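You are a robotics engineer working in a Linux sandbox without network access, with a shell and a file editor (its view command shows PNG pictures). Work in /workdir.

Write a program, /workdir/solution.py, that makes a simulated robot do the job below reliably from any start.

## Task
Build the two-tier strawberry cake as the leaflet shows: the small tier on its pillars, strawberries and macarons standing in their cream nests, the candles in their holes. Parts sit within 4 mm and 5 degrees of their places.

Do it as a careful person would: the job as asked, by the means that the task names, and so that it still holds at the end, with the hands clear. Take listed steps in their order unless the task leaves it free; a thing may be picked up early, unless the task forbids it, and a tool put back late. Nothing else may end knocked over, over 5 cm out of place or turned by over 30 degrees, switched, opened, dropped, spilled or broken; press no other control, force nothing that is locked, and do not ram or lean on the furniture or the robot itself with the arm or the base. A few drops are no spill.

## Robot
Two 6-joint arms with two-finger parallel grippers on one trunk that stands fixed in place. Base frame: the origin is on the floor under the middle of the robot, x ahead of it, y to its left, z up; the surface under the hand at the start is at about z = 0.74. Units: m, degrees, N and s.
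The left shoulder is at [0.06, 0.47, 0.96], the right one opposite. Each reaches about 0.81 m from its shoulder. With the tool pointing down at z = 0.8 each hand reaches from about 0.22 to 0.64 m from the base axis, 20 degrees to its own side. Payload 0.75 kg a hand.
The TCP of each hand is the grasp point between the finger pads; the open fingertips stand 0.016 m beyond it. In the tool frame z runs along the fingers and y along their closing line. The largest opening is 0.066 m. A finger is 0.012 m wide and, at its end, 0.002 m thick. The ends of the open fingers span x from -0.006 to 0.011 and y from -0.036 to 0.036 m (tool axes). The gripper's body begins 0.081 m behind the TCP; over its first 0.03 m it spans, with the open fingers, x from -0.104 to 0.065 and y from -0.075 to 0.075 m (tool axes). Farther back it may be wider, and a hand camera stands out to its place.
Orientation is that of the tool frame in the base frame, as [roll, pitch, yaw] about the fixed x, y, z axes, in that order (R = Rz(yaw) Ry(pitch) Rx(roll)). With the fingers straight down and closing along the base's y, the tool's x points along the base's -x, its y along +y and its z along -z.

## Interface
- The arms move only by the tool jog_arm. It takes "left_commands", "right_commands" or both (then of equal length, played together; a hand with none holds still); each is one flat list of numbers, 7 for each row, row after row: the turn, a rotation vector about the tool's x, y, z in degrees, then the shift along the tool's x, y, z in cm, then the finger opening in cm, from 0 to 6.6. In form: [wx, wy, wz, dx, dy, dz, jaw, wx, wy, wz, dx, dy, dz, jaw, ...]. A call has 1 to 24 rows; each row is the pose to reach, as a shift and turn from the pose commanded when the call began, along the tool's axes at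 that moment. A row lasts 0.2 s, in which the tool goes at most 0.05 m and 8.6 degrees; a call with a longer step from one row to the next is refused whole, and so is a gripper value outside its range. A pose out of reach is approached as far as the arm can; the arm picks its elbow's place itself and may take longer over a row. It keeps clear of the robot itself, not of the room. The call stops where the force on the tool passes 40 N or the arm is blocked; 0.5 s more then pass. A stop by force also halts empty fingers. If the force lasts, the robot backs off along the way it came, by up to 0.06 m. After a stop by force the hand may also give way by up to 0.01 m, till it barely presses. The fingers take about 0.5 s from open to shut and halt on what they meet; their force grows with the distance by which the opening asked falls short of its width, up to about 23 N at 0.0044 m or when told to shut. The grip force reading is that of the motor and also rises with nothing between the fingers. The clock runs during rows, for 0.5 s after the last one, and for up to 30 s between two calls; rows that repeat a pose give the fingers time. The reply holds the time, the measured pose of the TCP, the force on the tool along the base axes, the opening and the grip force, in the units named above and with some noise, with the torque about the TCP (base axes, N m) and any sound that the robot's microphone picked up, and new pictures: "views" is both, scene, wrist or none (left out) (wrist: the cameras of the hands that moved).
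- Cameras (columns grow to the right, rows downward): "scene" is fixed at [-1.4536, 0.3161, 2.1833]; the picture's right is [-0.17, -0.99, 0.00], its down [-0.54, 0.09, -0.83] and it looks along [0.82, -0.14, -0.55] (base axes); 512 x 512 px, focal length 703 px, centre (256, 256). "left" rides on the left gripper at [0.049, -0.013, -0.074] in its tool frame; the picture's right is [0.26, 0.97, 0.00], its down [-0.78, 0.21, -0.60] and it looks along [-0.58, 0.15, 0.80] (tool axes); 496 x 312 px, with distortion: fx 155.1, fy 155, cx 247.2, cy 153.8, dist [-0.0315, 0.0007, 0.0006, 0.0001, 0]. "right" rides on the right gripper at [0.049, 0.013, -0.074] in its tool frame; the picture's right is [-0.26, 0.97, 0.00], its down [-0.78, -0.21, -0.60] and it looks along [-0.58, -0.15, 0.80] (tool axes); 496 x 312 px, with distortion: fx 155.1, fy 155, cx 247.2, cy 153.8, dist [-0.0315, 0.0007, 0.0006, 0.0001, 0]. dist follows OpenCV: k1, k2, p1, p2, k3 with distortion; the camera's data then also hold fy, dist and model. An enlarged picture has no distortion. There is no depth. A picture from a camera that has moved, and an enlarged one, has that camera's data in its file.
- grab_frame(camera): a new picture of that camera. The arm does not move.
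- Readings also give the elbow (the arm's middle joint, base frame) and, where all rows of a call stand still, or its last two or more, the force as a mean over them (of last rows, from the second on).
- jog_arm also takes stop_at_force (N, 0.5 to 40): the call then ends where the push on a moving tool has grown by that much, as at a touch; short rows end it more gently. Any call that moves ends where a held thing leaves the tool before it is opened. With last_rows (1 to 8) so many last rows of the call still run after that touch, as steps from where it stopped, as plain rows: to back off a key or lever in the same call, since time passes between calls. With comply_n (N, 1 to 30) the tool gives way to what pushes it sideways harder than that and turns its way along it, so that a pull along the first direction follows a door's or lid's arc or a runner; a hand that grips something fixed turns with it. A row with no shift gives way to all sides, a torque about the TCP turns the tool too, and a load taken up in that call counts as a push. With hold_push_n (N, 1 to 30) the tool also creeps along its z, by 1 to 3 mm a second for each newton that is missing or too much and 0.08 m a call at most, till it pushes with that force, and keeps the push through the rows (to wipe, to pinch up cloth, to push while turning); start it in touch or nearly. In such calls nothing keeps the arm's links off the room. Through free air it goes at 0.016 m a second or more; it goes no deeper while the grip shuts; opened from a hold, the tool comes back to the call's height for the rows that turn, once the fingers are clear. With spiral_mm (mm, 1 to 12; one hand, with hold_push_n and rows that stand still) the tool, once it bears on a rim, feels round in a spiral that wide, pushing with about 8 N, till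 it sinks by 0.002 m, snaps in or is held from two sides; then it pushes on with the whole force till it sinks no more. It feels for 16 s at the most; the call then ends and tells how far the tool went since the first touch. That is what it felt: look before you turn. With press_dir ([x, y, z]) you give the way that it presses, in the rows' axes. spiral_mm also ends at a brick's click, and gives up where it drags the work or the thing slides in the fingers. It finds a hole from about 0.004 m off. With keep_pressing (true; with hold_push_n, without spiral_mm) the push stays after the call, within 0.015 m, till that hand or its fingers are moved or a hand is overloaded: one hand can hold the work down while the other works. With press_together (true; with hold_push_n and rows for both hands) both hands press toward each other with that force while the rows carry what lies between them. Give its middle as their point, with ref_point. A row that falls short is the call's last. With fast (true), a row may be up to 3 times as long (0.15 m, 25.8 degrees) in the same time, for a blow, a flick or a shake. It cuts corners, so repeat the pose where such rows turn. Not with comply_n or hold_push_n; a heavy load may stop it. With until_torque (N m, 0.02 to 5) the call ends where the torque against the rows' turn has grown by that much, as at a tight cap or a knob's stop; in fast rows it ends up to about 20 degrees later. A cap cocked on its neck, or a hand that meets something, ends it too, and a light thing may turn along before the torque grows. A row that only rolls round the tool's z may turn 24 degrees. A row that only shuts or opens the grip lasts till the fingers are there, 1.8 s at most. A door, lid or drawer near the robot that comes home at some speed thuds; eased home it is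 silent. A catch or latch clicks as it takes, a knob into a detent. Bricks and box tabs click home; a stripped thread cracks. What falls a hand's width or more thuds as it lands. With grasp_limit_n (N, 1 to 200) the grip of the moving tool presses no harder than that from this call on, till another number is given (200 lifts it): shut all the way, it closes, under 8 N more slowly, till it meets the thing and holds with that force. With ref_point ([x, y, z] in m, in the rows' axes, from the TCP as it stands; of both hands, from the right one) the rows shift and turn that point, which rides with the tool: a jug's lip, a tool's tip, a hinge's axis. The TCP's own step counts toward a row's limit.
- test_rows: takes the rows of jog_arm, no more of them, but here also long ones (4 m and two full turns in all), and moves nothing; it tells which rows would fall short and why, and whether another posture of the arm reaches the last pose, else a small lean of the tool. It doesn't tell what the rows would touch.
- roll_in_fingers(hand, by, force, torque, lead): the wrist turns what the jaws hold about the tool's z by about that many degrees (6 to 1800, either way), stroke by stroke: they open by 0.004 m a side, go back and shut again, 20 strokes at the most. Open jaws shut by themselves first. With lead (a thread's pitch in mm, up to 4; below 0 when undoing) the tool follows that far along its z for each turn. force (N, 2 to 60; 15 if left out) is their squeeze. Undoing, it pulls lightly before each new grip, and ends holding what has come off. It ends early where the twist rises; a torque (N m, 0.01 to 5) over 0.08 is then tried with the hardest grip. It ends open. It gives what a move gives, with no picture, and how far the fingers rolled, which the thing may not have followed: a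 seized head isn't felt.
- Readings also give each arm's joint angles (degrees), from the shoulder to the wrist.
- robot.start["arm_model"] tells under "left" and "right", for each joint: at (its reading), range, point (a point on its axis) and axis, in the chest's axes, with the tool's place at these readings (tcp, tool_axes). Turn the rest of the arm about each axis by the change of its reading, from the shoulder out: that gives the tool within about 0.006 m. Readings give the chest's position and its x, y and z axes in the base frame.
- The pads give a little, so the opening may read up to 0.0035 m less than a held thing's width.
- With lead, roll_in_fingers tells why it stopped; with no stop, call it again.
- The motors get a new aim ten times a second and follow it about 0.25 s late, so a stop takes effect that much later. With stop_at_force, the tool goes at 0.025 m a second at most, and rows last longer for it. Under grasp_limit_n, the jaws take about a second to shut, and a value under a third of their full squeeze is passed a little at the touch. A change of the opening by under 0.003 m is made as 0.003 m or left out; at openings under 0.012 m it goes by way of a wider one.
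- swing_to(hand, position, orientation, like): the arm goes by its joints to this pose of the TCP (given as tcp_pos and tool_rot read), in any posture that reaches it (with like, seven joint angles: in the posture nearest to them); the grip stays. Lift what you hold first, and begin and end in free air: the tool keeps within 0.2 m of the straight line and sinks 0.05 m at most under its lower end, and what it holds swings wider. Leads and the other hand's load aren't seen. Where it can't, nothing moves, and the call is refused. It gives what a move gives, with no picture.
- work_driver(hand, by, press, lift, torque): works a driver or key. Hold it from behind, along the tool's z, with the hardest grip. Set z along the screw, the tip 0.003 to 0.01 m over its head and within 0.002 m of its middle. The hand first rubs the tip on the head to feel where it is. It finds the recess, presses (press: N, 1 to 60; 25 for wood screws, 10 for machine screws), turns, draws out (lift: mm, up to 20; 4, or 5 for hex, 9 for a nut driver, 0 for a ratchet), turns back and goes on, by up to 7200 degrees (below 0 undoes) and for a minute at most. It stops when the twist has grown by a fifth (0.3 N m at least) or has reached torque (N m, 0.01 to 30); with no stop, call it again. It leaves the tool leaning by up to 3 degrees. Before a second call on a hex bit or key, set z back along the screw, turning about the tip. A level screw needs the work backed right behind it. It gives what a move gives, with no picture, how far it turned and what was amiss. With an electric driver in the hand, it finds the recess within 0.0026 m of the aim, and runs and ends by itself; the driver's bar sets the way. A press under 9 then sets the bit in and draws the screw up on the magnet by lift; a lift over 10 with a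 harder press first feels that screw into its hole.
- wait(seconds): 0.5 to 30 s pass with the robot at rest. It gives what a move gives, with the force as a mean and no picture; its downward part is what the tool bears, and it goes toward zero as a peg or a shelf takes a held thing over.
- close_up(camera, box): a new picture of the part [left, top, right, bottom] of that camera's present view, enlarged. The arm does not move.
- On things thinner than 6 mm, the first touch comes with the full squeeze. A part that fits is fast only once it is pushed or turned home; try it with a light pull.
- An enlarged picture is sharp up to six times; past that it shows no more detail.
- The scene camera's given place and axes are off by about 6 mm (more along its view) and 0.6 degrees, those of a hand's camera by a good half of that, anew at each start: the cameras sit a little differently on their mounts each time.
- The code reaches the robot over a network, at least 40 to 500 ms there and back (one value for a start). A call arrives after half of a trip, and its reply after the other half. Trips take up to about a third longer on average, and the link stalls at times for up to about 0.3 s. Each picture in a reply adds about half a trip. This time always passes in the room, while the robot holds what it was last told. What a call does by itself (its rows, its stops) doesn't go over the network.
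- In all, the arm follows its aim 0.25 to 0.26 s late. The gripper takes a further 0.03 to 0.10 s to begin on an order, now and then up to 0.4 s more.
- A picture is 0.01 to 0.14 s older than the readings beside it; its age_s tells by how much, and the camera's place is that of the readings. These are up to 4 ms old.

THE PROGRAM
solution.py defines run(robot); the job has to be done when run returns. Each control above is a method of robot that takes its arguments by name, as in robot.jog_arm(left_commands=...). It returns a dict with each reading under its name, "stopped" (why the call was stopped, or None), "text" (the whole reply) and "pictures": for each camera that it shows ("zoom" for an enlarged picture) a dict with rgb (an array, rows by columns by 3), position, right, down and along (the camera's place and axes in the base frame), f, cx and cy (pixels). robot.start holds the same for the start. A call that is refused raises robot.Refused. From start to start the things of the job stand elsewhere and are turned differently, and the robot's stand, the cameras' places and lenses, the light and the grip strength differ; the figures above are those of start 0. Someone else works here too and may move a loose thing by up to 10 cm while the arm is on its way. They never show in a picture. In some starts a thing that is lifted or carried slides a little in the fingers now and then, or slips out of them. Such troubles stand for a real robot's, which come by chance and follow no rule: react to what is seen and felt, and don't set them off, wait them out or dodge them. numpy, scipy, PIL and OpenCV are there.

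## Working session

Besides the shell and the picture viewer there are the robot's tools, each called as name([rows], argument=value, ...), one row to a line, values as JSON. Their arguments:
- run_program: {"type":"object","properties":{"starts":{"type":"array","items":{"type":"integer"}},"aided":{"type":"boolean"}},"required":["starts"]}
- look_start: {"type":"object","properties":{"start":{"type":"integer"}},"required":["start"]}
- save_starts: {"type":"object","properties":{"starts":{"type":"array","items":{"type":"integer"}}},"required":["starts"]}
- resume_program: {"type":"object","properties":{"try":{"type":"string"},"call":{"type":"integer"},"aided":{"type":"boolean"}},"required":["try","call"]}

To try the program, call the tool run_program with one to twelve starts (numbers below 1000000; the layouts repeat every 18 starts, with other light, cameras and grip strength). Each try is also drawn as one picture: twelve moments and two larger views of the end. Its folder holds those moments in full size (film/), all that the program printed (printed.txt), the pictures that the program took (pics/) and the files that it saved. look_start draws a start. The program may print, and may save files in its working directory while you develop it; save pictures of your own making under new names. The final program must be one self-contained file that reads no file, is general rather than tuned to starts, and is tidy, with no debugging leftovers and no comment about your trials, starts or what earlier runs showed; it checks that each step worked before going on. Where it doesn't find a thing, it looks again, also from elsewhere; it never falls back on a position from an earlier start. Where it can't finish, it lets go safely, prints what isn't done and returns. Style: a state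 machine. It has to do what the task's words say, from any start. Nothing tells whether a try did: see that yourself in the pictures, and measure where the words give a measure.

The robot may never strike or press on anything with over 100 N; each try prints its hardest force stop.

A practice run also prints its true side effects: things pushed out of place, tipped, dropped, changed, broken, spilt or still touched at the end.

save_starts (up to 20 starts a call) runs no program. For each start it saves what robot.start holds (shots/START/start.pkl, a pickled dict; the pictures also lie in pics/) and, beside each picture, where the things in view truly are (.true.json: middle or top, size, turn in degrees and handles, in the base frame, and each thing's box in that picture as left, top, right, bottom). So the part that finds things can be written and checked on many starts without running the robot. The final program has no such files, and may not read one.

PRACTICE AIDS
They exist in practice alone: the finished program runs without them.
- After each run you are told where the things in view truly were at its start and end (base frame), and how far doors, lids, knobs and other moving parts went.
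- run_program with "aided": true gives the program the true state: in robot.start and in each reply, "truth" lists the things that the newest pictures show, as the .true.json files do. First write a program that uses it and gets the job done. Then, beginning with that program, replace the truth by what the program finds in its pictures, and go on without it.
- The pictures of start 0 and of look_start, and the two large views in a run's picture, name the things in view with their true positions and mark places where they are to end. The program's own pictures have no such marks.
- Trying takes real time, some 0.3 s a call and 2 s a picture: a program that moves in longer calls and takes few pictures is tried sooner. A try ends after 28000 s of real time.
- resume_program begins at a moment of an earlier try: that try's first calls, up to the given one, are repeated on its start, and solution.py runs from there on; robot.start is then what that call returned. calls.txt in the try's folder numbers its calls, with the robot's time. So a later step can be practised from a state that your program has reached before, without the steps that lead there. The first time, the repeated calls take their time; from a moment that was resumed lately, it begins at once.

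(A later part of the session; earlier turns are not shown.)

run_program(starts=[361,363,366,367,370,371,372,373,374,375,376,377])

```text
start 361: the program ran to its end; ended at 2342 s after 1200 calls; force stops 0; side effects: none; picture: runs/061_start361/film.png
truly, at the start (base frame, m): large cake tier middle [0.546, -0.052, 0.781], turned -88.0 degrees; small cake tier middle [0.38, -0.361, 0.774], turned -150.0 degrees; cake pillar middle [0.639, -0.255, 0.798], turned -91.0 degrees; cake pillar middle [0.638, -0.307, 0.798], turned -91.0 degrees; cake pillar middle [0.637, -0.359, 0.798], turned -91.0 degrees; cake pillar middle [0.637, -0.411, 0.798], turned -91.0 degrees; birthday candle middle [0.588, -0.24, 0.788], turned -91.0 degrees; birthday candle middle [0.587, -0.286, 0.788], turned -91.0 degrees; birthday candle middle [0.586, -0.332, 0.788], turned -91.0 degrees; birthday candle middle [0.585, -0.378, 0.788], turned -91.0 degrees; birthday candle middle [0.584, -0.424, 0.788], turned -91.0 degrees; hulled strawberry middle [0.721, 0.277, 0.759], turned -52.0 degrees; hulled strawberry middle [0.644, 0.381, 0.759], turned -78.0 degrees; hulled strawberry middle [0.325, -0.043, 0.759], turned -151.0 degrees; hulled strawberry middle [0.289, 0.304, 0.759], turned -52.0 degrees; hulled strawberry middle [0.445, 0.088, 0.754], turned -176.0 degrees
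truly, at the end (base frame, m): large cake tier middle [0.515, -0.045, 0.781], turned -86.0 degrees; small cake tier middle [0.515, -0.045, 0.892], turned -86.0 degrees; cake pillar middle [0.547, -0.073, 0.818], turned -57.0 degrees; cake pillar middle [0.482, -0.017, 0.818], turned -52.0 degrees; cake pillar middle [0.487, -0.077, 0.818], turned -52.0 degrees; birthday candle middle [0.526, -0.004, 0.942], turned -28.0 degrees; birthday candle middle [0.558, -0.042, 0.942], turned -33.0 degrees; birthday candle middle [0.48, -0.022, 0.942], turned -65.0 degrees; birthday candle middle [0.484, -0.072, 0.942], turned -61.0 degrees; birthday candle middle [0.532, -0.084, 0.942], turned -67.0 degrees; hulled strawberry middle [0.516, -0.044, 0.939], turned -66.0 degrees; hulled strawberry middle [0.451, 0.01, 0.835], turned -121.0 degrees; hulled strawberry middle [0.579, -0.101, 0.835], turned -176.0 degrees; hulled strawberry middle [0.571, 0.019, 0.835], turned 102.0 degrees; hulled strawberry middle [0.46, -0.11, 0.835], turned -132.0 degrees; pistachio macaron middle [0.521, -0.133, 0.834], turned -175.0 degrees
grasp: a move ended early: stopped in row 12 (right hand): the held thing left the tool; the commanded pose is now the measured one
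recover_held: a move ended early: stopped in row 2 (right hand): the held thing left the tool; the commanded pose is now the measured one
a strawberry has dropped
The cake is built.

start 363: the program ran to its end; ended at 2403 s after 1249 calls; force stops 0; side effects: none; picture: runs/061_start363/film.png
truly, at the start (base frame, m): large cake tier middle [0.56, -0.012, 0.781], turned -90.0 degrees; small cake tier middle [0.352, -0.297, 0.774], turned -117.0 degrees; cake pillar middle [0.652, -0.262, 0.798], turned -100.0 degrees; cake pillar middle [0.643, -0.313, 0.798], turned -100.0 degrees; cake pillar middle [0.634, -0.364, 0.798], turned -100.0 degrees; cake pillar middle [0.625, -0.415, 0.798], turned -100.0 degrees; birthday candle middle [0.603, -0.239, 0.788], turned -100.0 degrees; birthday candle middle [0.595, -0.284, 0.788], turned -100.0 degrees; birthday candle middle [0.587, -0.329, 0.788], turned -100.0 degrees; birthday candle middle [0.579, -0.374, 0.788], turned -100.0 degrees; birthday candle middle [0.571, -0.42, 0.788], turned -100.0 degrees; hulled strawberry middle [0.354, 0.166, 0.759], turned -144.0 degrees; hulled strawberry middle [0.511, 0.184, 0.767], turned -163.0 degrees; hulled strawberry middle [0.283, 0.386, 0.759], turned -62.0 degrees; hulled strawberry middle [0.578, 0.177, 0.759], turned -99.0 degrees; hulled strawberry middle [0.385, -0.021, 0.759], turned -114.0 degrees
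truly, at the end (base frame, m): large cake tier middle [0.529, -0.024, 0.781], turned -87.0 degrees; small cake tier middle [0.529, -0.024, 0.892], turned -87.0 degrees; cake pillar middle [0.558, 0.008, 0.818], turned -8.0 degrees; cake pillar middle [0.561, -0.053, 0.818], turned -66.0 degrees; cake pillar middle [0.497, 0.005, 0.818], turned -35.0 degrees; cake pillar middle [0.501, -0.056, 0.818], turned -54.0 degrees; birthday candle middle [0.54, 0.016, 0.942], turned 6.0 degrees; birthday candle middle [0.571, -0.022, 0.942], turned 3.0 degrees; birthday candle middle [0.493, -0.001, 0.942], turned -43.0 degrees; birthday candle middle [0.545, -0.063, 0.942], turned -41.0 degrees; birthday candle middle [0.497, -0.05, 0.942], turned 4.0 degrees; hulled strawberry middle [0.586, 0.039, 0.835], turned 59.0 degrees; hulled strawberry middle [0.472, -0.088, 0.835], turned -75.0 degrees; hulled strawberry middle [0.528, -0.024, 0.939], turned 126.0 degrees; hulled strawberry middle [0.466, 0.032, 0.835], turned -112.0 degrees; hulled strawberry middle [0.592, -0.08, 0.835], turned -152.0 degrees
The cake is built.

start 366: the program ran to its end; ended at 2360 s after 1077 calls; force stops 0; side effects: none; picture: runs/061_start366/film.png
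truly, at the start (base frame, m): large cake tier middle [0.434, -0.006, 0.781], turned -93.0 degrees; small cake tier middle [0.431, -0.302, 0.774], turned -157.0 degrees; cake pillar middle [0.625, -0.229, 0.798], turned -91.0 degrees; cake pillar middle [0.624, -0.281, 0.798], turned -91.0 degrees; cake pillar middle [0.623, -0.333, 0.798], turned -91.0 degrees; cake pillar middle [0.623, -0.385, 0.798], turned -91.0 degrees; birthday candle middle [0.573, -0.214, 0.788], turned -91.0 degrees; birthday candle middle [0.572, -0.26, 0.788], turned -91.0 degrees; birthday candle middle [0.572, -0.306, 0.788], turned -91.0 degrees; birthday candle middle [0.571, -0.352, 0.788], turned -91.0 degrees; hulled strawberry middle [0.323, 0.399, 0.759], turned -176.0 degrees; hulled strawberry middle [0.392, 0.136, 0.754], turned 165.0 degrees; hulled strawberry middle [0.625, 0.418, 0.759], turned -60.0 degrees; hulled strawberry middle [0.533, 0.41, 0.759], turned 120.0 degrees; hulled strawberry middle [0.649, 0.272, 0.759], turned 12.0 degrees; pistachio macaron middle [0.571, 0.338, 0.764], turned -16.0 degrees
truly, at the end (base frame, m): large cake tier middle [0.435, -0.007, 0.781], turned -93.0 degrees; small cake tier middle [0.436, -0.006, 0.892], turned -94.0 degrees; cake pillar middle [0.467, 0.022, 0.818], turned -60.0 degrees; cake pillar middle [0.463, -0.039, 0.818], turned -59.0 degrees; cake pillar middle [0.406, 0.026, 0.818], turned -45.0 degrees; cake pillar middle [0.403, -0.035, 0.818], turned -41.0 degrees; birthday candle middle [0.452, 0.032, 0.942], turned -51.0 degrees; birthday candle middle [0.478, -0.009, 0.942], turned -43.0 degrees; birthday candle middle [0.403, 0.02, 0.942], turned -58.0 degrees; birthday candle middle [0.446, -0.048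, 0.942], turned -61.0 degrees; birthday candle middle [0.401, -0.029, 0.942], turned -19.0 degrees; hulled strawberry middle [0.379, 0.057, 0.835], turned 146.0 degrees; hulled strawberry middle [0.437, -0.006, 0.939], turned -61.0 degrees; hulled strawberry middle [0.372, -0.064, 0.835], turned -73.0 degrees; hulled strawberry middle [0.499, 0.049, 0.835], turned 16.0 degrees; hulled strawberry middle [0.491, -0.07, 0.835], turned 10.0 degrees
The cake is built.

start 367: the program ran to its end; ended at 1862 s after 1015 calls; force stops 0; side effects: none; picture: runs/061_start367/film.png
truly, at the start (base frame, m): large cake tier middle [0.461, 0.056, 0.781], turned -172.0 degrees; small cake tier middle [0.347, -0.235, 0.774], turned -48.0 degrees; cake pillar middle [0.634, -0.187, 0.798], turned -78.0 degrees; cake pillar middle [0.644, -0.238, 0.798], turned -78.0 degrees; cake pillar middle [0.654, -0.289, 0.798], turned -78.0 degrees; cake pillar middle [0.665, -0.34, 0.798], turned -78.0 degrees; hulled strawberry middle [0.397, 0.512, 0.759], turned 148.0 degrees; hulled strawberry middle [0.655, 0.287, 0.759], turned -41.0 degrees; hulled strawberry middle [0.757, 0.385, 0.759], turned -62.0 degrees; hulled strawberry middle [0.29, 0.346, 0.759], turned 141.0 degrees; hulled strawberry middle [0.455, 0.408, 0.767], turned -159.0 degrees; pistachio macaron middle [0.586, 0.408, 0.764], turned -30.0 degrees; pistachio macaron middle [0.587, 0.356, 0.764], turned -30.0 degrees; pistachio macaron middle [0.587, 0.304, 0.764], turned -30.0 degrees; pistachio macaron middle [0.588, 0.252, 0.764], turned -30.0 degrees; berry board middle [0.465, 0.331, 0.744], turned -94.0 degrees
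truly, at the end (base frame, m): large cake tier middle [0.461, 0.056, 0.781], turned -172.0 degrees; small cake tier middle [0.461, 0.056, 0.892], turned -82.0 degrees; cake pillar middle [0.487, 0.09, 0.818], turned -30.0 degrees; cake pillar middle [0.496, 0.03, 0.818], turned -59.0 degrees; cake pillar middle [0.436, 0.021, 0.818], turned -48.0 degrees; cake pillar middle [0.427, 0.081, 0.818], turned -48.0 degrees; birthday candle middle [0.469, 0.097, 0.942], turned 23.0 degrees; birthday candle middle [0.503, 0.061, 0.942], turned 20.0 degrees; birthday candle middle [0.425, 0.075, 0.942], turned -15.0 degrees; birthday candle middle [0.48, 0.017, 0.942], turned -65.0 degrees; birthday candle middle [0.432, 0.026, 0.942], turned 10.0 degrees; hulled strawberry middle [0.394, 0.108, 0.835], turned 159.0 degrees; hulled strawberry middle [0.461, 0.056, 0.939], turned -99.0 degrees; hulled strawberry middle [0.529, 0.006, 0.835], turned -88.0 degrees; hulled strawberry middle [0.411, -0.012, 0.835], turned -137.0 degrees; hulled strawberry middle [0.513, 0.123, 0.835], turned 86.0 degrees
The cake is built.

start 370: the program ran to its end; ended at 2203 s after 1157 calls; force stops 0; side effects: none; picture: runs/061_start370/film.png
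truly, at the start (base frame, m): large cake tier middle [0.494, -0.039, 0.781], turned -89.0 degrees; small cake tier middle [0.361, -0.377, 0.774], turned 63.0 degrees; cake pillar middle [0.618, -0.233, 0.798], turned -93.0 degrees; cake pillar middle [0.615, -0.285, 0.798], turned -93.0 degrees; cake pillar middle [0.612, -0.337, 0.798], turned -93.0 degrees; cake pillar middle [0.61, -0.389, 0.798], turned -93.0 degrees; birthday candle middle [0.567, -0.216, 0.788], turned -93.0 degrees; birthday candle middle [0.564, -0.262, 0.788], turned -93.0 degrees; birthday candle middle [0.562, -0.308, 0.788], turned -93.0 degrees; birthday candle middle [0.559, -0.354, 0.788], turned -93.0 degrees; birthday candle middle [0.557, -0.4, 0.788], turned -93.0 degrees; hulled strawberry middle [0.731, 0.175, 0.759], turned 67.0 degrees; hulled strawberry middle [0.458, 0.18, 0.767], turned 85.0 degrees; hulled strawberry middle [0.73, 0.254, 0.759], turned -70.0 degrees; hulled strawberry middle [0.331, 0.189, 0.759], turned -128.0 degrees; pistachio macaron middle [0.597, 0.308, 0.764], turned -16.0 degrees
truly, at the end (base frame, m): large cake tier middle [0.476, -0.057, 0.781], turned -89.0 degrees; small cake tier middle [0.476, -0.057, 0.892], turned -89.0 degrees; cake pillar middle [0.507, -0.087, 0.818], turned -78.0 degrees; cake pillar middle [0.445, -0.027, 0.818], turned -56.0 degrees; cake pillar middle [0.446, -0.088, 0.818], turned -77.0 degrees; birthday candle middle [0.489, -0.017, 0.942], turned -61.0 degrees; birthday candle middle [0.519, -0.057, 0.942], turned -55.0 degrees; birthday candle middle [0.442, -0.034, 0.942], turned -64.0 degrees; birthday candle middle [0.49, -0.098, 0.942], turned -65.0 degrees; birthday candle middle [0.443, -0.083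, 0.942], turned -66.0 degrees; hulled strawberry middle [0.476, -0.057, 0.939], turned 40.0 degrees; hulled strawberry middle [0.417, -0.119, 0.835], turned -135.0 degrees; hulled strawberry middle [0.416, 0.002, 0.835], turned 84.0 degrees; hulled strawberry middle [0.536, 0.003, 0.835], turned -103.0 degrees; hulled strawberry middle [0.537, -0.117, 0.835], turned -104.0 degrees; pistachio macaron middle [0.476, -0.146, 0.834], turned -179.0 degrees
carry_tier: a move ended early: stopped in row 16 (right hand): the held thing left the tool; the commanded pose is now the measured one
The cake is built.

start 371: the program ran to its end; ended at 2345 s after 1165 calls; force stops 0; side effects: none; picture: runs/061_start371/film.png
truly, at the start (base frame, m): large cake tier middle [0.53, -0.061, 0.781], turned -90.0 degrees; small cake tier middle [0.373, -0.322, 0.774], turned 73.0 degrees; cake pillar middle [0.602, -0.249, 0.798], turned -78.0 degrees; cake pillar middle [0.613, -0.3, 0.798], turned -78.0 degrees; cake pillar middle [0.623, -0.351, 0.798], turned -78.0 degrees; cake pillar middle [0.634, -0.402, 0.798], turned -78.0 degrees; birthday candle middle [0.548, -0.246, 0.788], turned -78.0 degrees; birthday candle middle [0.558, -0.291, 0.788], turned -78.0 degrees; birthday candle middle [0.567, -0.336, 0.788], turned -78.0 degrees; birthday candle middle [0.576, -0.381, 0.788], turned -78.0 degrees; hulled strawberry middle [0.319, 0.036, 0.759], turned 71.0 degrees; hulled strawberry middle [0.698, 0.21, 0.759], turned -111.0 degrees; hulled strawberry middle [0.325, -0.088, 0.759], turned -177.0 degrees; hulled strawberry middle [0.472, 0.076, 0.754], turned -7.0 degrees; hulled strawberry middle [0.4, 0.405, 0.759], turned -145.0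 degrees; pistachio macaron middle [0.612, 0.307, 0.764], turned -14.0 degrees
truly, at the end (base frame, m): large cake tier middle [0.503, -0.079, 0.781], turned -92.0 degrees; small cake tier middle [0.503, -0.078, 0.892], turned -92.0 degrees; cake pillar middle [0.474, -0.047, 0.818], turned -36.0 degrees; cake pillar middle [0.472, -0.108, 0.818], turned -58.0 degrees; birthday candle middle [0.517, -0.039, 0.942], turned -129.0 degrees; birthday candle middle [0.545, -0.08, 0.942], turned -58.0 degrees; birthday candle middle [0.47, -0.052, 0.942], turned -48.0 degrees; birthday candle middle [0.515, -0.119, 0.942], turned -38.0 degrees; birthday candle middle [0.469, -0.102, 0.942], turned -43.0 degrees; hulled strawberry middle [0.441, -0.137, 0.835], turned 42.0 degrees; hulled strawberry middle [0.445, -0.017, 0.835], turned -123.0 degrees; hulled strawberry middle [0.56, -0.141, 0.835], turned 164.0 degrees; hulled strawberry middle [0.503, -0.077, 0.939], turned 95.0 degrees; hulled strawberry middle [0.565, -0.021, 0.835], turned 10.0 degrees; pistachio macaron middle [0.5, -0.168, 0.834], turned 178.0 degrees; pistachio macaron middle [0.592, -0.081, 0.834], turned 89.0 degrees
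carry_tier: a move ended early: stopped in row 10 (left hand): the held thing left the tool; the commanded pose is now the measured one
The cake is built.

start 372: the program ran to its end; ended at 2636 s after 1319 calls; force stops 0; side effects: none; picture: runs/061_start372/film.png
truly, at the start (base frame, m): large cake tier middle [0.493, -0.005, 0.781], turned -89.0 degrees; small cake tier middle [0.364, -0.268, 0.774], turned 158.0 degrees; cake pillar middle [0.635, -0.244, 0.798], turned -97.0 degrees; cake pillar middle [0.629, -0.295, 0.798], turned -97.0 degrees; cake pillar middle [0.622, -0.347, 0.798], turned -97.0 degrees; cake pillar middle [0.616, -0.398, 0.798], turned -97.0 degrees; birthday candle middle [0.585, -0.223, 0.788], turned -97.0 degrees; birthday candle middle [0.58, -0.269, 0.788], turned -97.0 degrees; birthday candle middle [0.574, -0.314, 0.788], turned -97.0 degrees; birthday candle middle [0.568, -0.36, 0.788], turned -97.0 degrees; birthday candle middle [0.562, -0.406, 0.788], turned -97.0 degrees; hulled strawberry middle [0.671, 0.133, 0.759], turned 89.0 degrees; hulled strawberry middle [0.397, 0.384, 0.767], turned 81.0 degrees; hulled strawberry middle [0.662, 0.19, 0.759], turned 171.0 degrees; hulled strawberry middle [0.539, 0.168, 0.759], turned 166.0 degrees; hulled strawberry middle [0.707, 0.364, 0.759], turned 68.0 degrees
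truly, at the end (base frame, m): large cake tier middle [0.491, -0.046, 0.781], turned -89.0 degrees; small cake tier middle [0.491, -0.046, 0.892], turned -88.0 degrees; cake pillar middle [0.46, -0.016, 0.818], turned -55.0 degrees; cake pillar middle [0.522, -0.076, 0.818], turned -78.0 degrees; cake pillar middle [0.461, -0.077, 0.818], turned -55.0 degrees; birthday candle middle [0.504, -0.006, 0.942], turned -53.0 degrees; birthday candle middle [0.534, -0.045, 0.942], turned -48.0 degrees; birthday candle middle [0.457, -0.023, 0.942], turned -62.0 degrees; birthday candle middle [0.506, -0.086, 0.942], turned -69.0 degrees; birthday candle middle [0.458, -0.072, 0.942], turned -29.0 degrees; hulled strawberry middle [0.491, -0.046, 0.939], turned 51.0 degrees; hulled strawberry middle [0.55, 0.015, 0.835], turned 160.0 degrees; hulled strawberry middle [0.431, 0.013, 0.835], turned 131.0 degrees; hulled strawberry middle [0.552, -0.106, 0.835], turned -165.0 degrees; hulled strawberry middle [0.432, -0.108, 0.835], turned 50.0 degrees; pistachio macaron middle [0.492, -0.136, 0.834], turned 1.0 degrees
insert: the strawberry cannot be made out in the left hand
insert: the strawberry could not be lined up with its seat
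insert: the strawberry cannot be made out in the left hand
The cake is built.

start 373: the program ran to its end; ended at 2921 s after 1328 calls; force stops 0; side effects: none; picture: runs/061_start373/film.png
truly, at the start (base frame, m): large cake tier middle [0.431, -0.062, 0.781], turned -176.0 degrees; small cake tier middle [0.374, -0.38, 0.774], turned 135.0 degrees; cake pillar middle [0.634, -0.305, 0.798], turned -88.0 degrees; cake pillar middle [0.635, -0.357, 0.798], turned -88.0 degrees; cake pillar middle [0.637, -0.409, 0.798], turned -88.0 degrees; cake pillar middle [0.639, -0.461, 0.798], turned -88.0 degrees; birthday candle middle [0.581, -0.293, 0.788], turned -88.0 degrees; birthday candle middle [0.583, -0.339, 0.788], turned -88.0 degrees; birthday candle middle [0.584, -0.385, 0.788], turned -88.0 degrees; birthday candle middle [0.586, -0.431, 0.788], turned -88.0 degrees; birthday candle middle [0.588, -0.477, 0.788], turned -88.0 degrees; hulled strawberry middle [0.297, 0.163, 0.759], turned 88.0 degrees; hulled strawberry middle [0.687, 0.219, 0.759], turned -130.0 degrees; hulled strawberry middle [0.59, 0.427, 0.759], turned -46.0 degrees; hulled strawberry middle [0.557, 0.221, 0.759], turned 143.0 degrees; hulled strawberry middle [0.353, 0.367, 0.759], turned 114.0 degrees
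truly, at the end (base frame, m): large cake tier middle [0.475, -0.061, 0.781], turned -173.0 degrees; small cake tier middle [0.476, -0.061, 0.892], turned -83.0 degrees; cake pillar middle [0.449, -0.095, 0.818], turned -49.0 degrees; cake pillar middle [0.441, -0.035, 0.818], turned -41.0 degrees; cake pillar middle [0.509, -0.088, 0.818], turned -72.0 degrees; birthday candle middle [0.484, -0.02, 0.942], turned -60.0 degrees; birthday candle middle [0.518, -0.056, 0.942], turned -60.0 degrees; birthday candle middle [0.44, -0.041, 0.942], turned -49.0 degrees; birthday candle middle [0.494, -0.1, 0.942], turned -44.0 degrees; birthday candle middle [0.445, -0.09, 0.942], turned 12.0 degrees; hulled strawberry middle [0.542, -0.114, 0.835], turned 69.0 degrees; hulled strawberry middle [0.423, -0.127, 0.835], turned -111.0 degrees; hulled strawberry middle [0.409, -0.009, 0.835], turned -172.0 degrees; hulled strawberry middle [0.476, -0.06, 0.939], turned 59.0 degrees; hulled strawberry middle [0.528, 0.005, 0.835], turned -152.0 degrees; pistachio macaron middle [0.486, -0.148, 0.834], turned -173.0 degrees
insert: the pillar could not be lined up with its seat
slide_tier: a move ended early: stopped in row 21 (right hand): the held thing left the tool; the commanded pose is now the measured one
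reach: the strawberry is not where it was
The cake is built.

start 374: the program ran to its end; ended at 2192 s after 1065 calls; force stops 0; side effects: none; picture: runs/061_start374/film.png
truly, at the start (base frame, m): large cake tier middle [0.534, 0.006, 0.781], turned -88.0 degrees; small cake tier middle [0.348, -0.299, 0.774], turned 98.0 degrees; cake pillar middle [0.593, -0.228, 0.798], turned -101.0 degrees; cake pillar middle [0.583, -0.279, 0.798], turned -101.0 degrees; cake pillar middle [0.573, -0.33, 0.798], turned -101.0 degrees; cake pillar middle [0.563, -0.381, 0.798], turned -101.0 degrees; birthday candle middle [0.544, -0.205, 0.788], turned -101.0 degrees; birthday candle middle [0.536, -0.25, 0.788], turned -101.0 degrees; birthday candle middle [0.527, -0.295, 0.788], turned -101.0 degrees; birthday candle middle [0.518, -0.34, 0.788], turned -101.0 degrees; birthday candle middle [0.51, -0.385, 0.788], turned -101.0 degrees; hulled strawberry middle [0.349, 0.107, 0.759], turned 157.0 degrees; hulled strawberry middle [0.654, 0.195, 0.759], turned 21.0 degrees; hulled strawberry middle [0.553, 0.219, 0.757], turned 88.0 degrees; hulled strawberry middle [0.307, 0.183, 0.759], turned -57.0 degrees; pistachio macaron middle [0.597, 0.358, 0.764], turned 15.0 degrees
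truly, at the end (base frame, m): large cake tier middle [0.511, 0.015, 0.781], turned -84.0 degrees; small cake tier middle [0.511, 0.014, 0.892], turned -84.0 degrees; cake pillar middle [0.538, 0.048, 0.818], turned -5.0 degrees; cake pillar middle [0.544, -0.013, 0.818], turned -49.0 degrees; cake pillar middle [0.478, 0.041, 0.818], turned -50.0 degrees; cake pillar middle [0.484, -0.019, 0.818], turned -62.0 degrees; birthday candle middle [0.52, 0.055, 0.942], turned 11.0 degrees; birthday candle middle [0.553, 0.018, 0.942], turned 14.0 degrees; birthday candle middle [0.475, 0.035, 0.942], turned 12.0 degrees; birthday candle middle [0.528, -0.025, 0.942], turned -30.0 degrees; birthday candle middle [0.479, -0.014, 0.942], turned -26.0 degrees; hulled strawberry middle [0.446, 0.068, 0.835], turned 171.0 degrees; hulled strawberry middle [0.576, -0.039, 0.835], turned 133.0 degrees; hulled strawberry middle [0.564, 0.08, 0.835], turned -31.0 degrees; hulled strawberry middle [0.51, 0.014, 0.939], turned -28.0 degrees; hulled strawberry middle [0.457, -0.051, 0.835], turned -52.0 degrees
The cake is built.

start 375: the program ran to its end; ended at 2377 s after 1208 calls; force stops 0; side effects: none; picture: runs/061_start375/film.png
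truly, at the start (base frame, m): large cake tier middle [0.384, -0.096, 0.781], turned -171.0 degrees; small cake tier middle [0.4, -0.421, 0.774], turned -166.0 degrees; cake pillar middle [0.621, -0.344, 0.798], turned -90.0 degrees; cake pillar middle [0.621, -0.396, 0.798], turned -90.0 degrees; cake pillar middle [0.621, -0.448, 0.798], turned -90.0 degrees; cake pillar middle [0.621, -0.5, 0.798], turned -90.0 degrees; birthday candle middle [0.569, -0.33, 0.788], turned -90.0 degrees; birthday candle middle [0.569, -0.376, 0.788], turned -90.0 degrees; birthday candle middle [0.569, -0.422, 0.788], turned -90.0 degrees; birthday candle middle [0.569, -0.468, 0.788], turned -90.0 degrees; birthday candle middle [0.569, -0.514, 0.788], turned -90.0 degrees; hulled strawberry middle [0.474, 0.235, 0.767], turned 100.0 degrees; hulled strawberry middle [0.525, 0.321, 0.759], turned 87.0 degrees; hulled strawberry middle [0.616, -0.188, 0.759], turned -144.0 degrees; hulled strawberry middle [0.695, 0.247, 0.759], turned -127.0 degrees; hulled strawberry middle [0.349, 0.242, 0.759], turned -13.0 degrees
truly, at the end (base frame, m): large cake tier middle [0.425, -0.096, 0.781], turned -169.0 degrees; small cake tier middle [0.425, -0.096, 0.892], turned -79.0 degrees; cake pillar middle [0.449, -0.06, 0.818], turned -53.0 degrees; cake pillar middle [0.389, -0.072, 0.818], turned -45.0 degrees; cake pillar middle [0.401, -0.131, 0.818], turned -45.0 degrees; birthday candle middle [0.467, -0.088, 0.942], turned -67.0 degrees; birthday candle middle [0.431, -0.054, 0.942], turned -61.0 degrees; birthday candle middle [0.446, -0.133, 0.942], turned -64.0 degrees; birthday candle middle [0.387, -0.079, 0.942], turned -30.0 degrees; birthday candle middle [0.397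, -0.127, 0.942], turned -165.0 degrees; hulled strawberry middle [0.473, -0.026, 0.835], turned 63.0 degrees; hulled strawberry middle [0.426, -0.095, 0.939], turned -23.0 degrees; hulled strawberry middle [0.496, -0.142, 0.835], turned -82.0 degrees; hulled strawberry middle [0.378, -0.166, 0.835], turned -109.0 degrees; hulled strawberry middle [0.355, -0.049, 0.835], turned -20.0 degrees; pistachio macaron middle [0.442, -0.181, 0.834], turned 11.0 degrees
slide_tier: a move ended early: stopped in row 16 (right hand): the held thing left the tool; the commanded pose is now the measured one
slide_tier: a move ended early: stopped in row 22 (right hand): the held thing left the tool; the commanded pose is now the measured one
The cake is built.

start 376: the program ran to its end; ended at 2290 s after 1144 calls; force stops 0; side effects: none; picture: runs/061_start376/film.png
truly, at the start (base frame, m): large cake tier middle [0.545, -0.058, 0.781], turned -89.0 degrees; small cake tier middle [0.363, -0.309, 0.774], turned 10.0 degrees; cake pillar middle [0.644, -0.279, 0.798], turned -86.0 degrees; cake pillar middle [0.65, -0.383, 0.798], turned -86.0 degrees; cake pillar middle [0.653, -0.435, 0.798], turned -86.0 degrees; birthday candle middle [0.597, -0.36, 0.788], turned -86.0 degrees; birthday candle middle [0.599, -0.406, 0.788], turned -86.0 degrees; birthday candle middle [0.602, -0.452, 0.788], turned -86.0 degrees; hulled strawberry middle [0.459, 0.309, 0.767], turned -8.0 degrees; hulled strawberry middle [0.69, 0.18, 0.759], turned -94.0 degrees; hulled strawberry middle [0.373, -0.18, 0.759], turned 24.0 degrees; hulled strawberry middle [0.359, 0.092, 0.759], turned 176.0 degrees; hulled strawberry middle [0.73, 0.259, 0.759], turned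 -94.0 degrees; pistachio macaron middle [0.569, 0.322, 0.764], turned -23.0 degrees; pistachio macaron middle [0.57, 0.27, 0.764], turned -22.0 degrees; pistachio macaron middle [0.571, 0.218, 0.764], turned -22.0 degrees
truly, at the end (base frame, m): large cake tier middle [0.513, -0.05, 0.781], turned -86.0 degrees; small cake tier middle [0.514, -0.05, 0.892], turned -86.0 degrees; cake pillar middle [0.541, -0.018, 0.818], turned -38.0 degrees; cake pillar middle [0.481, -0.022, 0.818], turned -52.0 degrees; cake pillar middle [0.485, -0.083, 0.818], turned -52.0 degrees; cake pillar middle [0.546, -0.078, 0.818], turned -56.0 degrees; birthday candle middle [0.524, -0.009, 0.942], turned -28.0 degrees; birthday candle middle [0.556, -0.048, 0.942], turned -26.0 degrees; birthday candle middle [0.53, -0.09, 0.942], turned -64.0 degrees; birthday candle middle [0.478, -0.029, 0.942], turned -51.0 degrees; birthday candle middle [0.481, -0.078, 0.942], turned -19.0 degrees; hulled strawberry middle [0.449, 0.005, 0.835], turned -65.0 degrees; hulled strawberry middle [0.514, -0.051, 0.939], turned -95.0 degrees; hulled strawberry middle [0.577, -0.106, 0.835], turned -176.0 degrees; hulled strawberry middle [0.458, -0.115, 0.835], turned 150.0 degrees; hulled strawberry middle [0.568, 0.013, 0.835], turned -153.0 degrees
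The cake is built.

start 377: the program ran to its end; ended at 2515 s after 1230 calls; force stops 0; side effects: none; picture: runs/061_start377/film.png
truly, at the start (base frame, m): large cake tier middle [0.525, -0.039, 0.781], turned -175.0 degrees; small cake tier middle [0.391, -0.411, 0.774], turned 159.0 degrees; cake pillar middle [0.651, -0.289, 0.798], turned -101.0 degrees; cake pillar middle [0.641, -0.34, 0.798], turned -101.0 degrees; cake pillar middle [0.631, -0.391, 0.798], turned -101.0 degrees; cake pillar middle [0.621, -0.442, 0.798], turned -101.0 degrees; birthday candle middle [0.602, -0.265, 0.788], turned -101.0 degrees; birthday candle middle [0.593, -0.31, 0.788], turned -101.0 degrees; birthday candle middle [0.585, -0.356, 0.788], turned -101.0 degrees; birthday candle middle [0.576, -0.401, 0.788], turned -101.0 degrees; birthday candle middle [0.567, -0.446, 0.788], turned -101.0 degrees; hulled strawberry middle [0.297, 0.306, 0.759], turned 103.0 degrees; hulled strawberry middle [0.344, -0.081, 0.759], turned 137.0 degrees; hulled strawberry middle [0.698, 0.41, 0.759], turned -6.0 degrees; hulled strawberry middle [0.278, 0.176, 0.759], turned 74.0 degrees; hulled strawberry middle [0.503, 0.165, 0.767], turned -142.0 degrees
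truly, at the end (base frame, m): large cake tier middle [0.495, -0.036, 0.781], turned -177.0 degrees; small cake tier middle [0.495, -0.037, 0.892], turned -87.0 degrees; cake pillar middle [0.463, -0.008, 0.818], turned -75.0 degrees; cake pillar middle [0.527, -0.066, 0.818], turned -76.0 degrees; cake pillar middle [0.466, -0.069, 0.818], turned -52.0 degrees; birthday candle middle [0.506, 0.003, 0.942], turned -50.0 degrees; birthday candle middle [0.537, -0.035, 0.942], turned -36.0 degrees; birthday candle middle [0.46, -0.014, 0.942], turned -60.0 degrees; birthday candle middle [0.511, -0.077, 0.942], turned -68.0 degrees; birthday candle middle [0.463, -0.064, 0.942], turned -31.0 degrees; hulled strawberry middle [0.432, 0.021, 0.835], turned -29.0 degrees; hulled strawberry middle [0.558, -0.093, 0.835], turned -79.0 degrees; hulled strawberry middle [0.496, -0.036, 0.939], turned -74.0 degrees; hulled strawberry middle [0.438, -0.099, 0.835], turned -6.0 degrees; hulled strawberry middle [0.552, 0.028, 0.835], turned 119.0 degrees; pistachio macaron middle [0.584, -0.031, 0.834], turned -87.0 degrees
insert: the strawberry could not be lined up with its seat
slide_tier: a move ended early: stopped in row 11 (right hand): the held thing left the tool; the commanded pose is now the measured one
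The cake is built.
```

```bash
cd /workdir && cmp solution.py dev/final_b.py && echo same && cat dev/endpics.py && cat dev/meas.py && python3 dev/endpics.py 61 361 363 366 367 370 371 && cp dev/m.png dev/m61a.png && python3 dev/endpics.py 61 372 373 374 375 376 377 && cp dev/m.png dev/m61b.png
```

```text
same
# usage: endpics.py RUN START...   montage of the final inspection pictures
import sys,glob,re,cv2,os,numpy as np
sys.path.insert(0,'/workdir/dev'); from mont import mont
run=int(sys.argv[1]); ims=[]
for s in sys.argv[2:]:
    d=f'/workdir/runs/{run:03d}_start{s}'
    n=sorted(int(os.path.basename(f).split('_')[0]) for f in glob.glob(d+'/pics/*_zoom.png'))
    groups=[]
    for k in n:
        if groups and k==groups[-1][-1]+1: groups[-1].append(k)
        else: groups.append([k])
    big=[g for g in groups if len(g)>=4][-4:]
    for g in big:
        im=cv2.imread(f'{d}/pics/{g[0]:03d}_zoom.png'); cv2.putText(im,f'{s}:{g[0]}',(3,14),0,.5,(0,255,255),1); ims.append(im)
if os.path.exists('/workdir/dev/m.png'): os.remove('/workdir/dev/m.png')
mont(ims,4,'/workdir/dev/m.png',440)
# offsets of the reported true end positions from the seats; input lines: start | large x y yaw | small x y yaw | pillars | candles | berries
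import sys,numpy as np
def ring(c,r,a): a=np.radians(c[2]+np.array(a)); return c[:2]+r*np.stack([np.cos(a),np.sin(a)],1)
def worst(p,seats): 
    d=np.linalg.norm(p.reshape(-1,1,2)-seats,axis=2); assert len(set(d.argmin(1)))==len(d); return '%d x %.1f'%(len(d),d.min(1).max())
for l in sys.stdin:
    s,L,S,P,C,B=[np.array(x.split(),float) for x in l.split('|')]
    print(int(s[0]),'tier %.1f mm %d deg'%(np.linalg.norm(L[:2]-S[:2]),(S[2]-L[2]+45)%90-45),'| pillars',worst(P,ring(L,42.93,45+90*np.arange(4))),
      '| candles',worst(C,ring(S,42,90+72*np.arange(5))),'| berries',worst(B,np.vstack([ring(L,85,45+90*np.arange(4)),S[:2]])))
```

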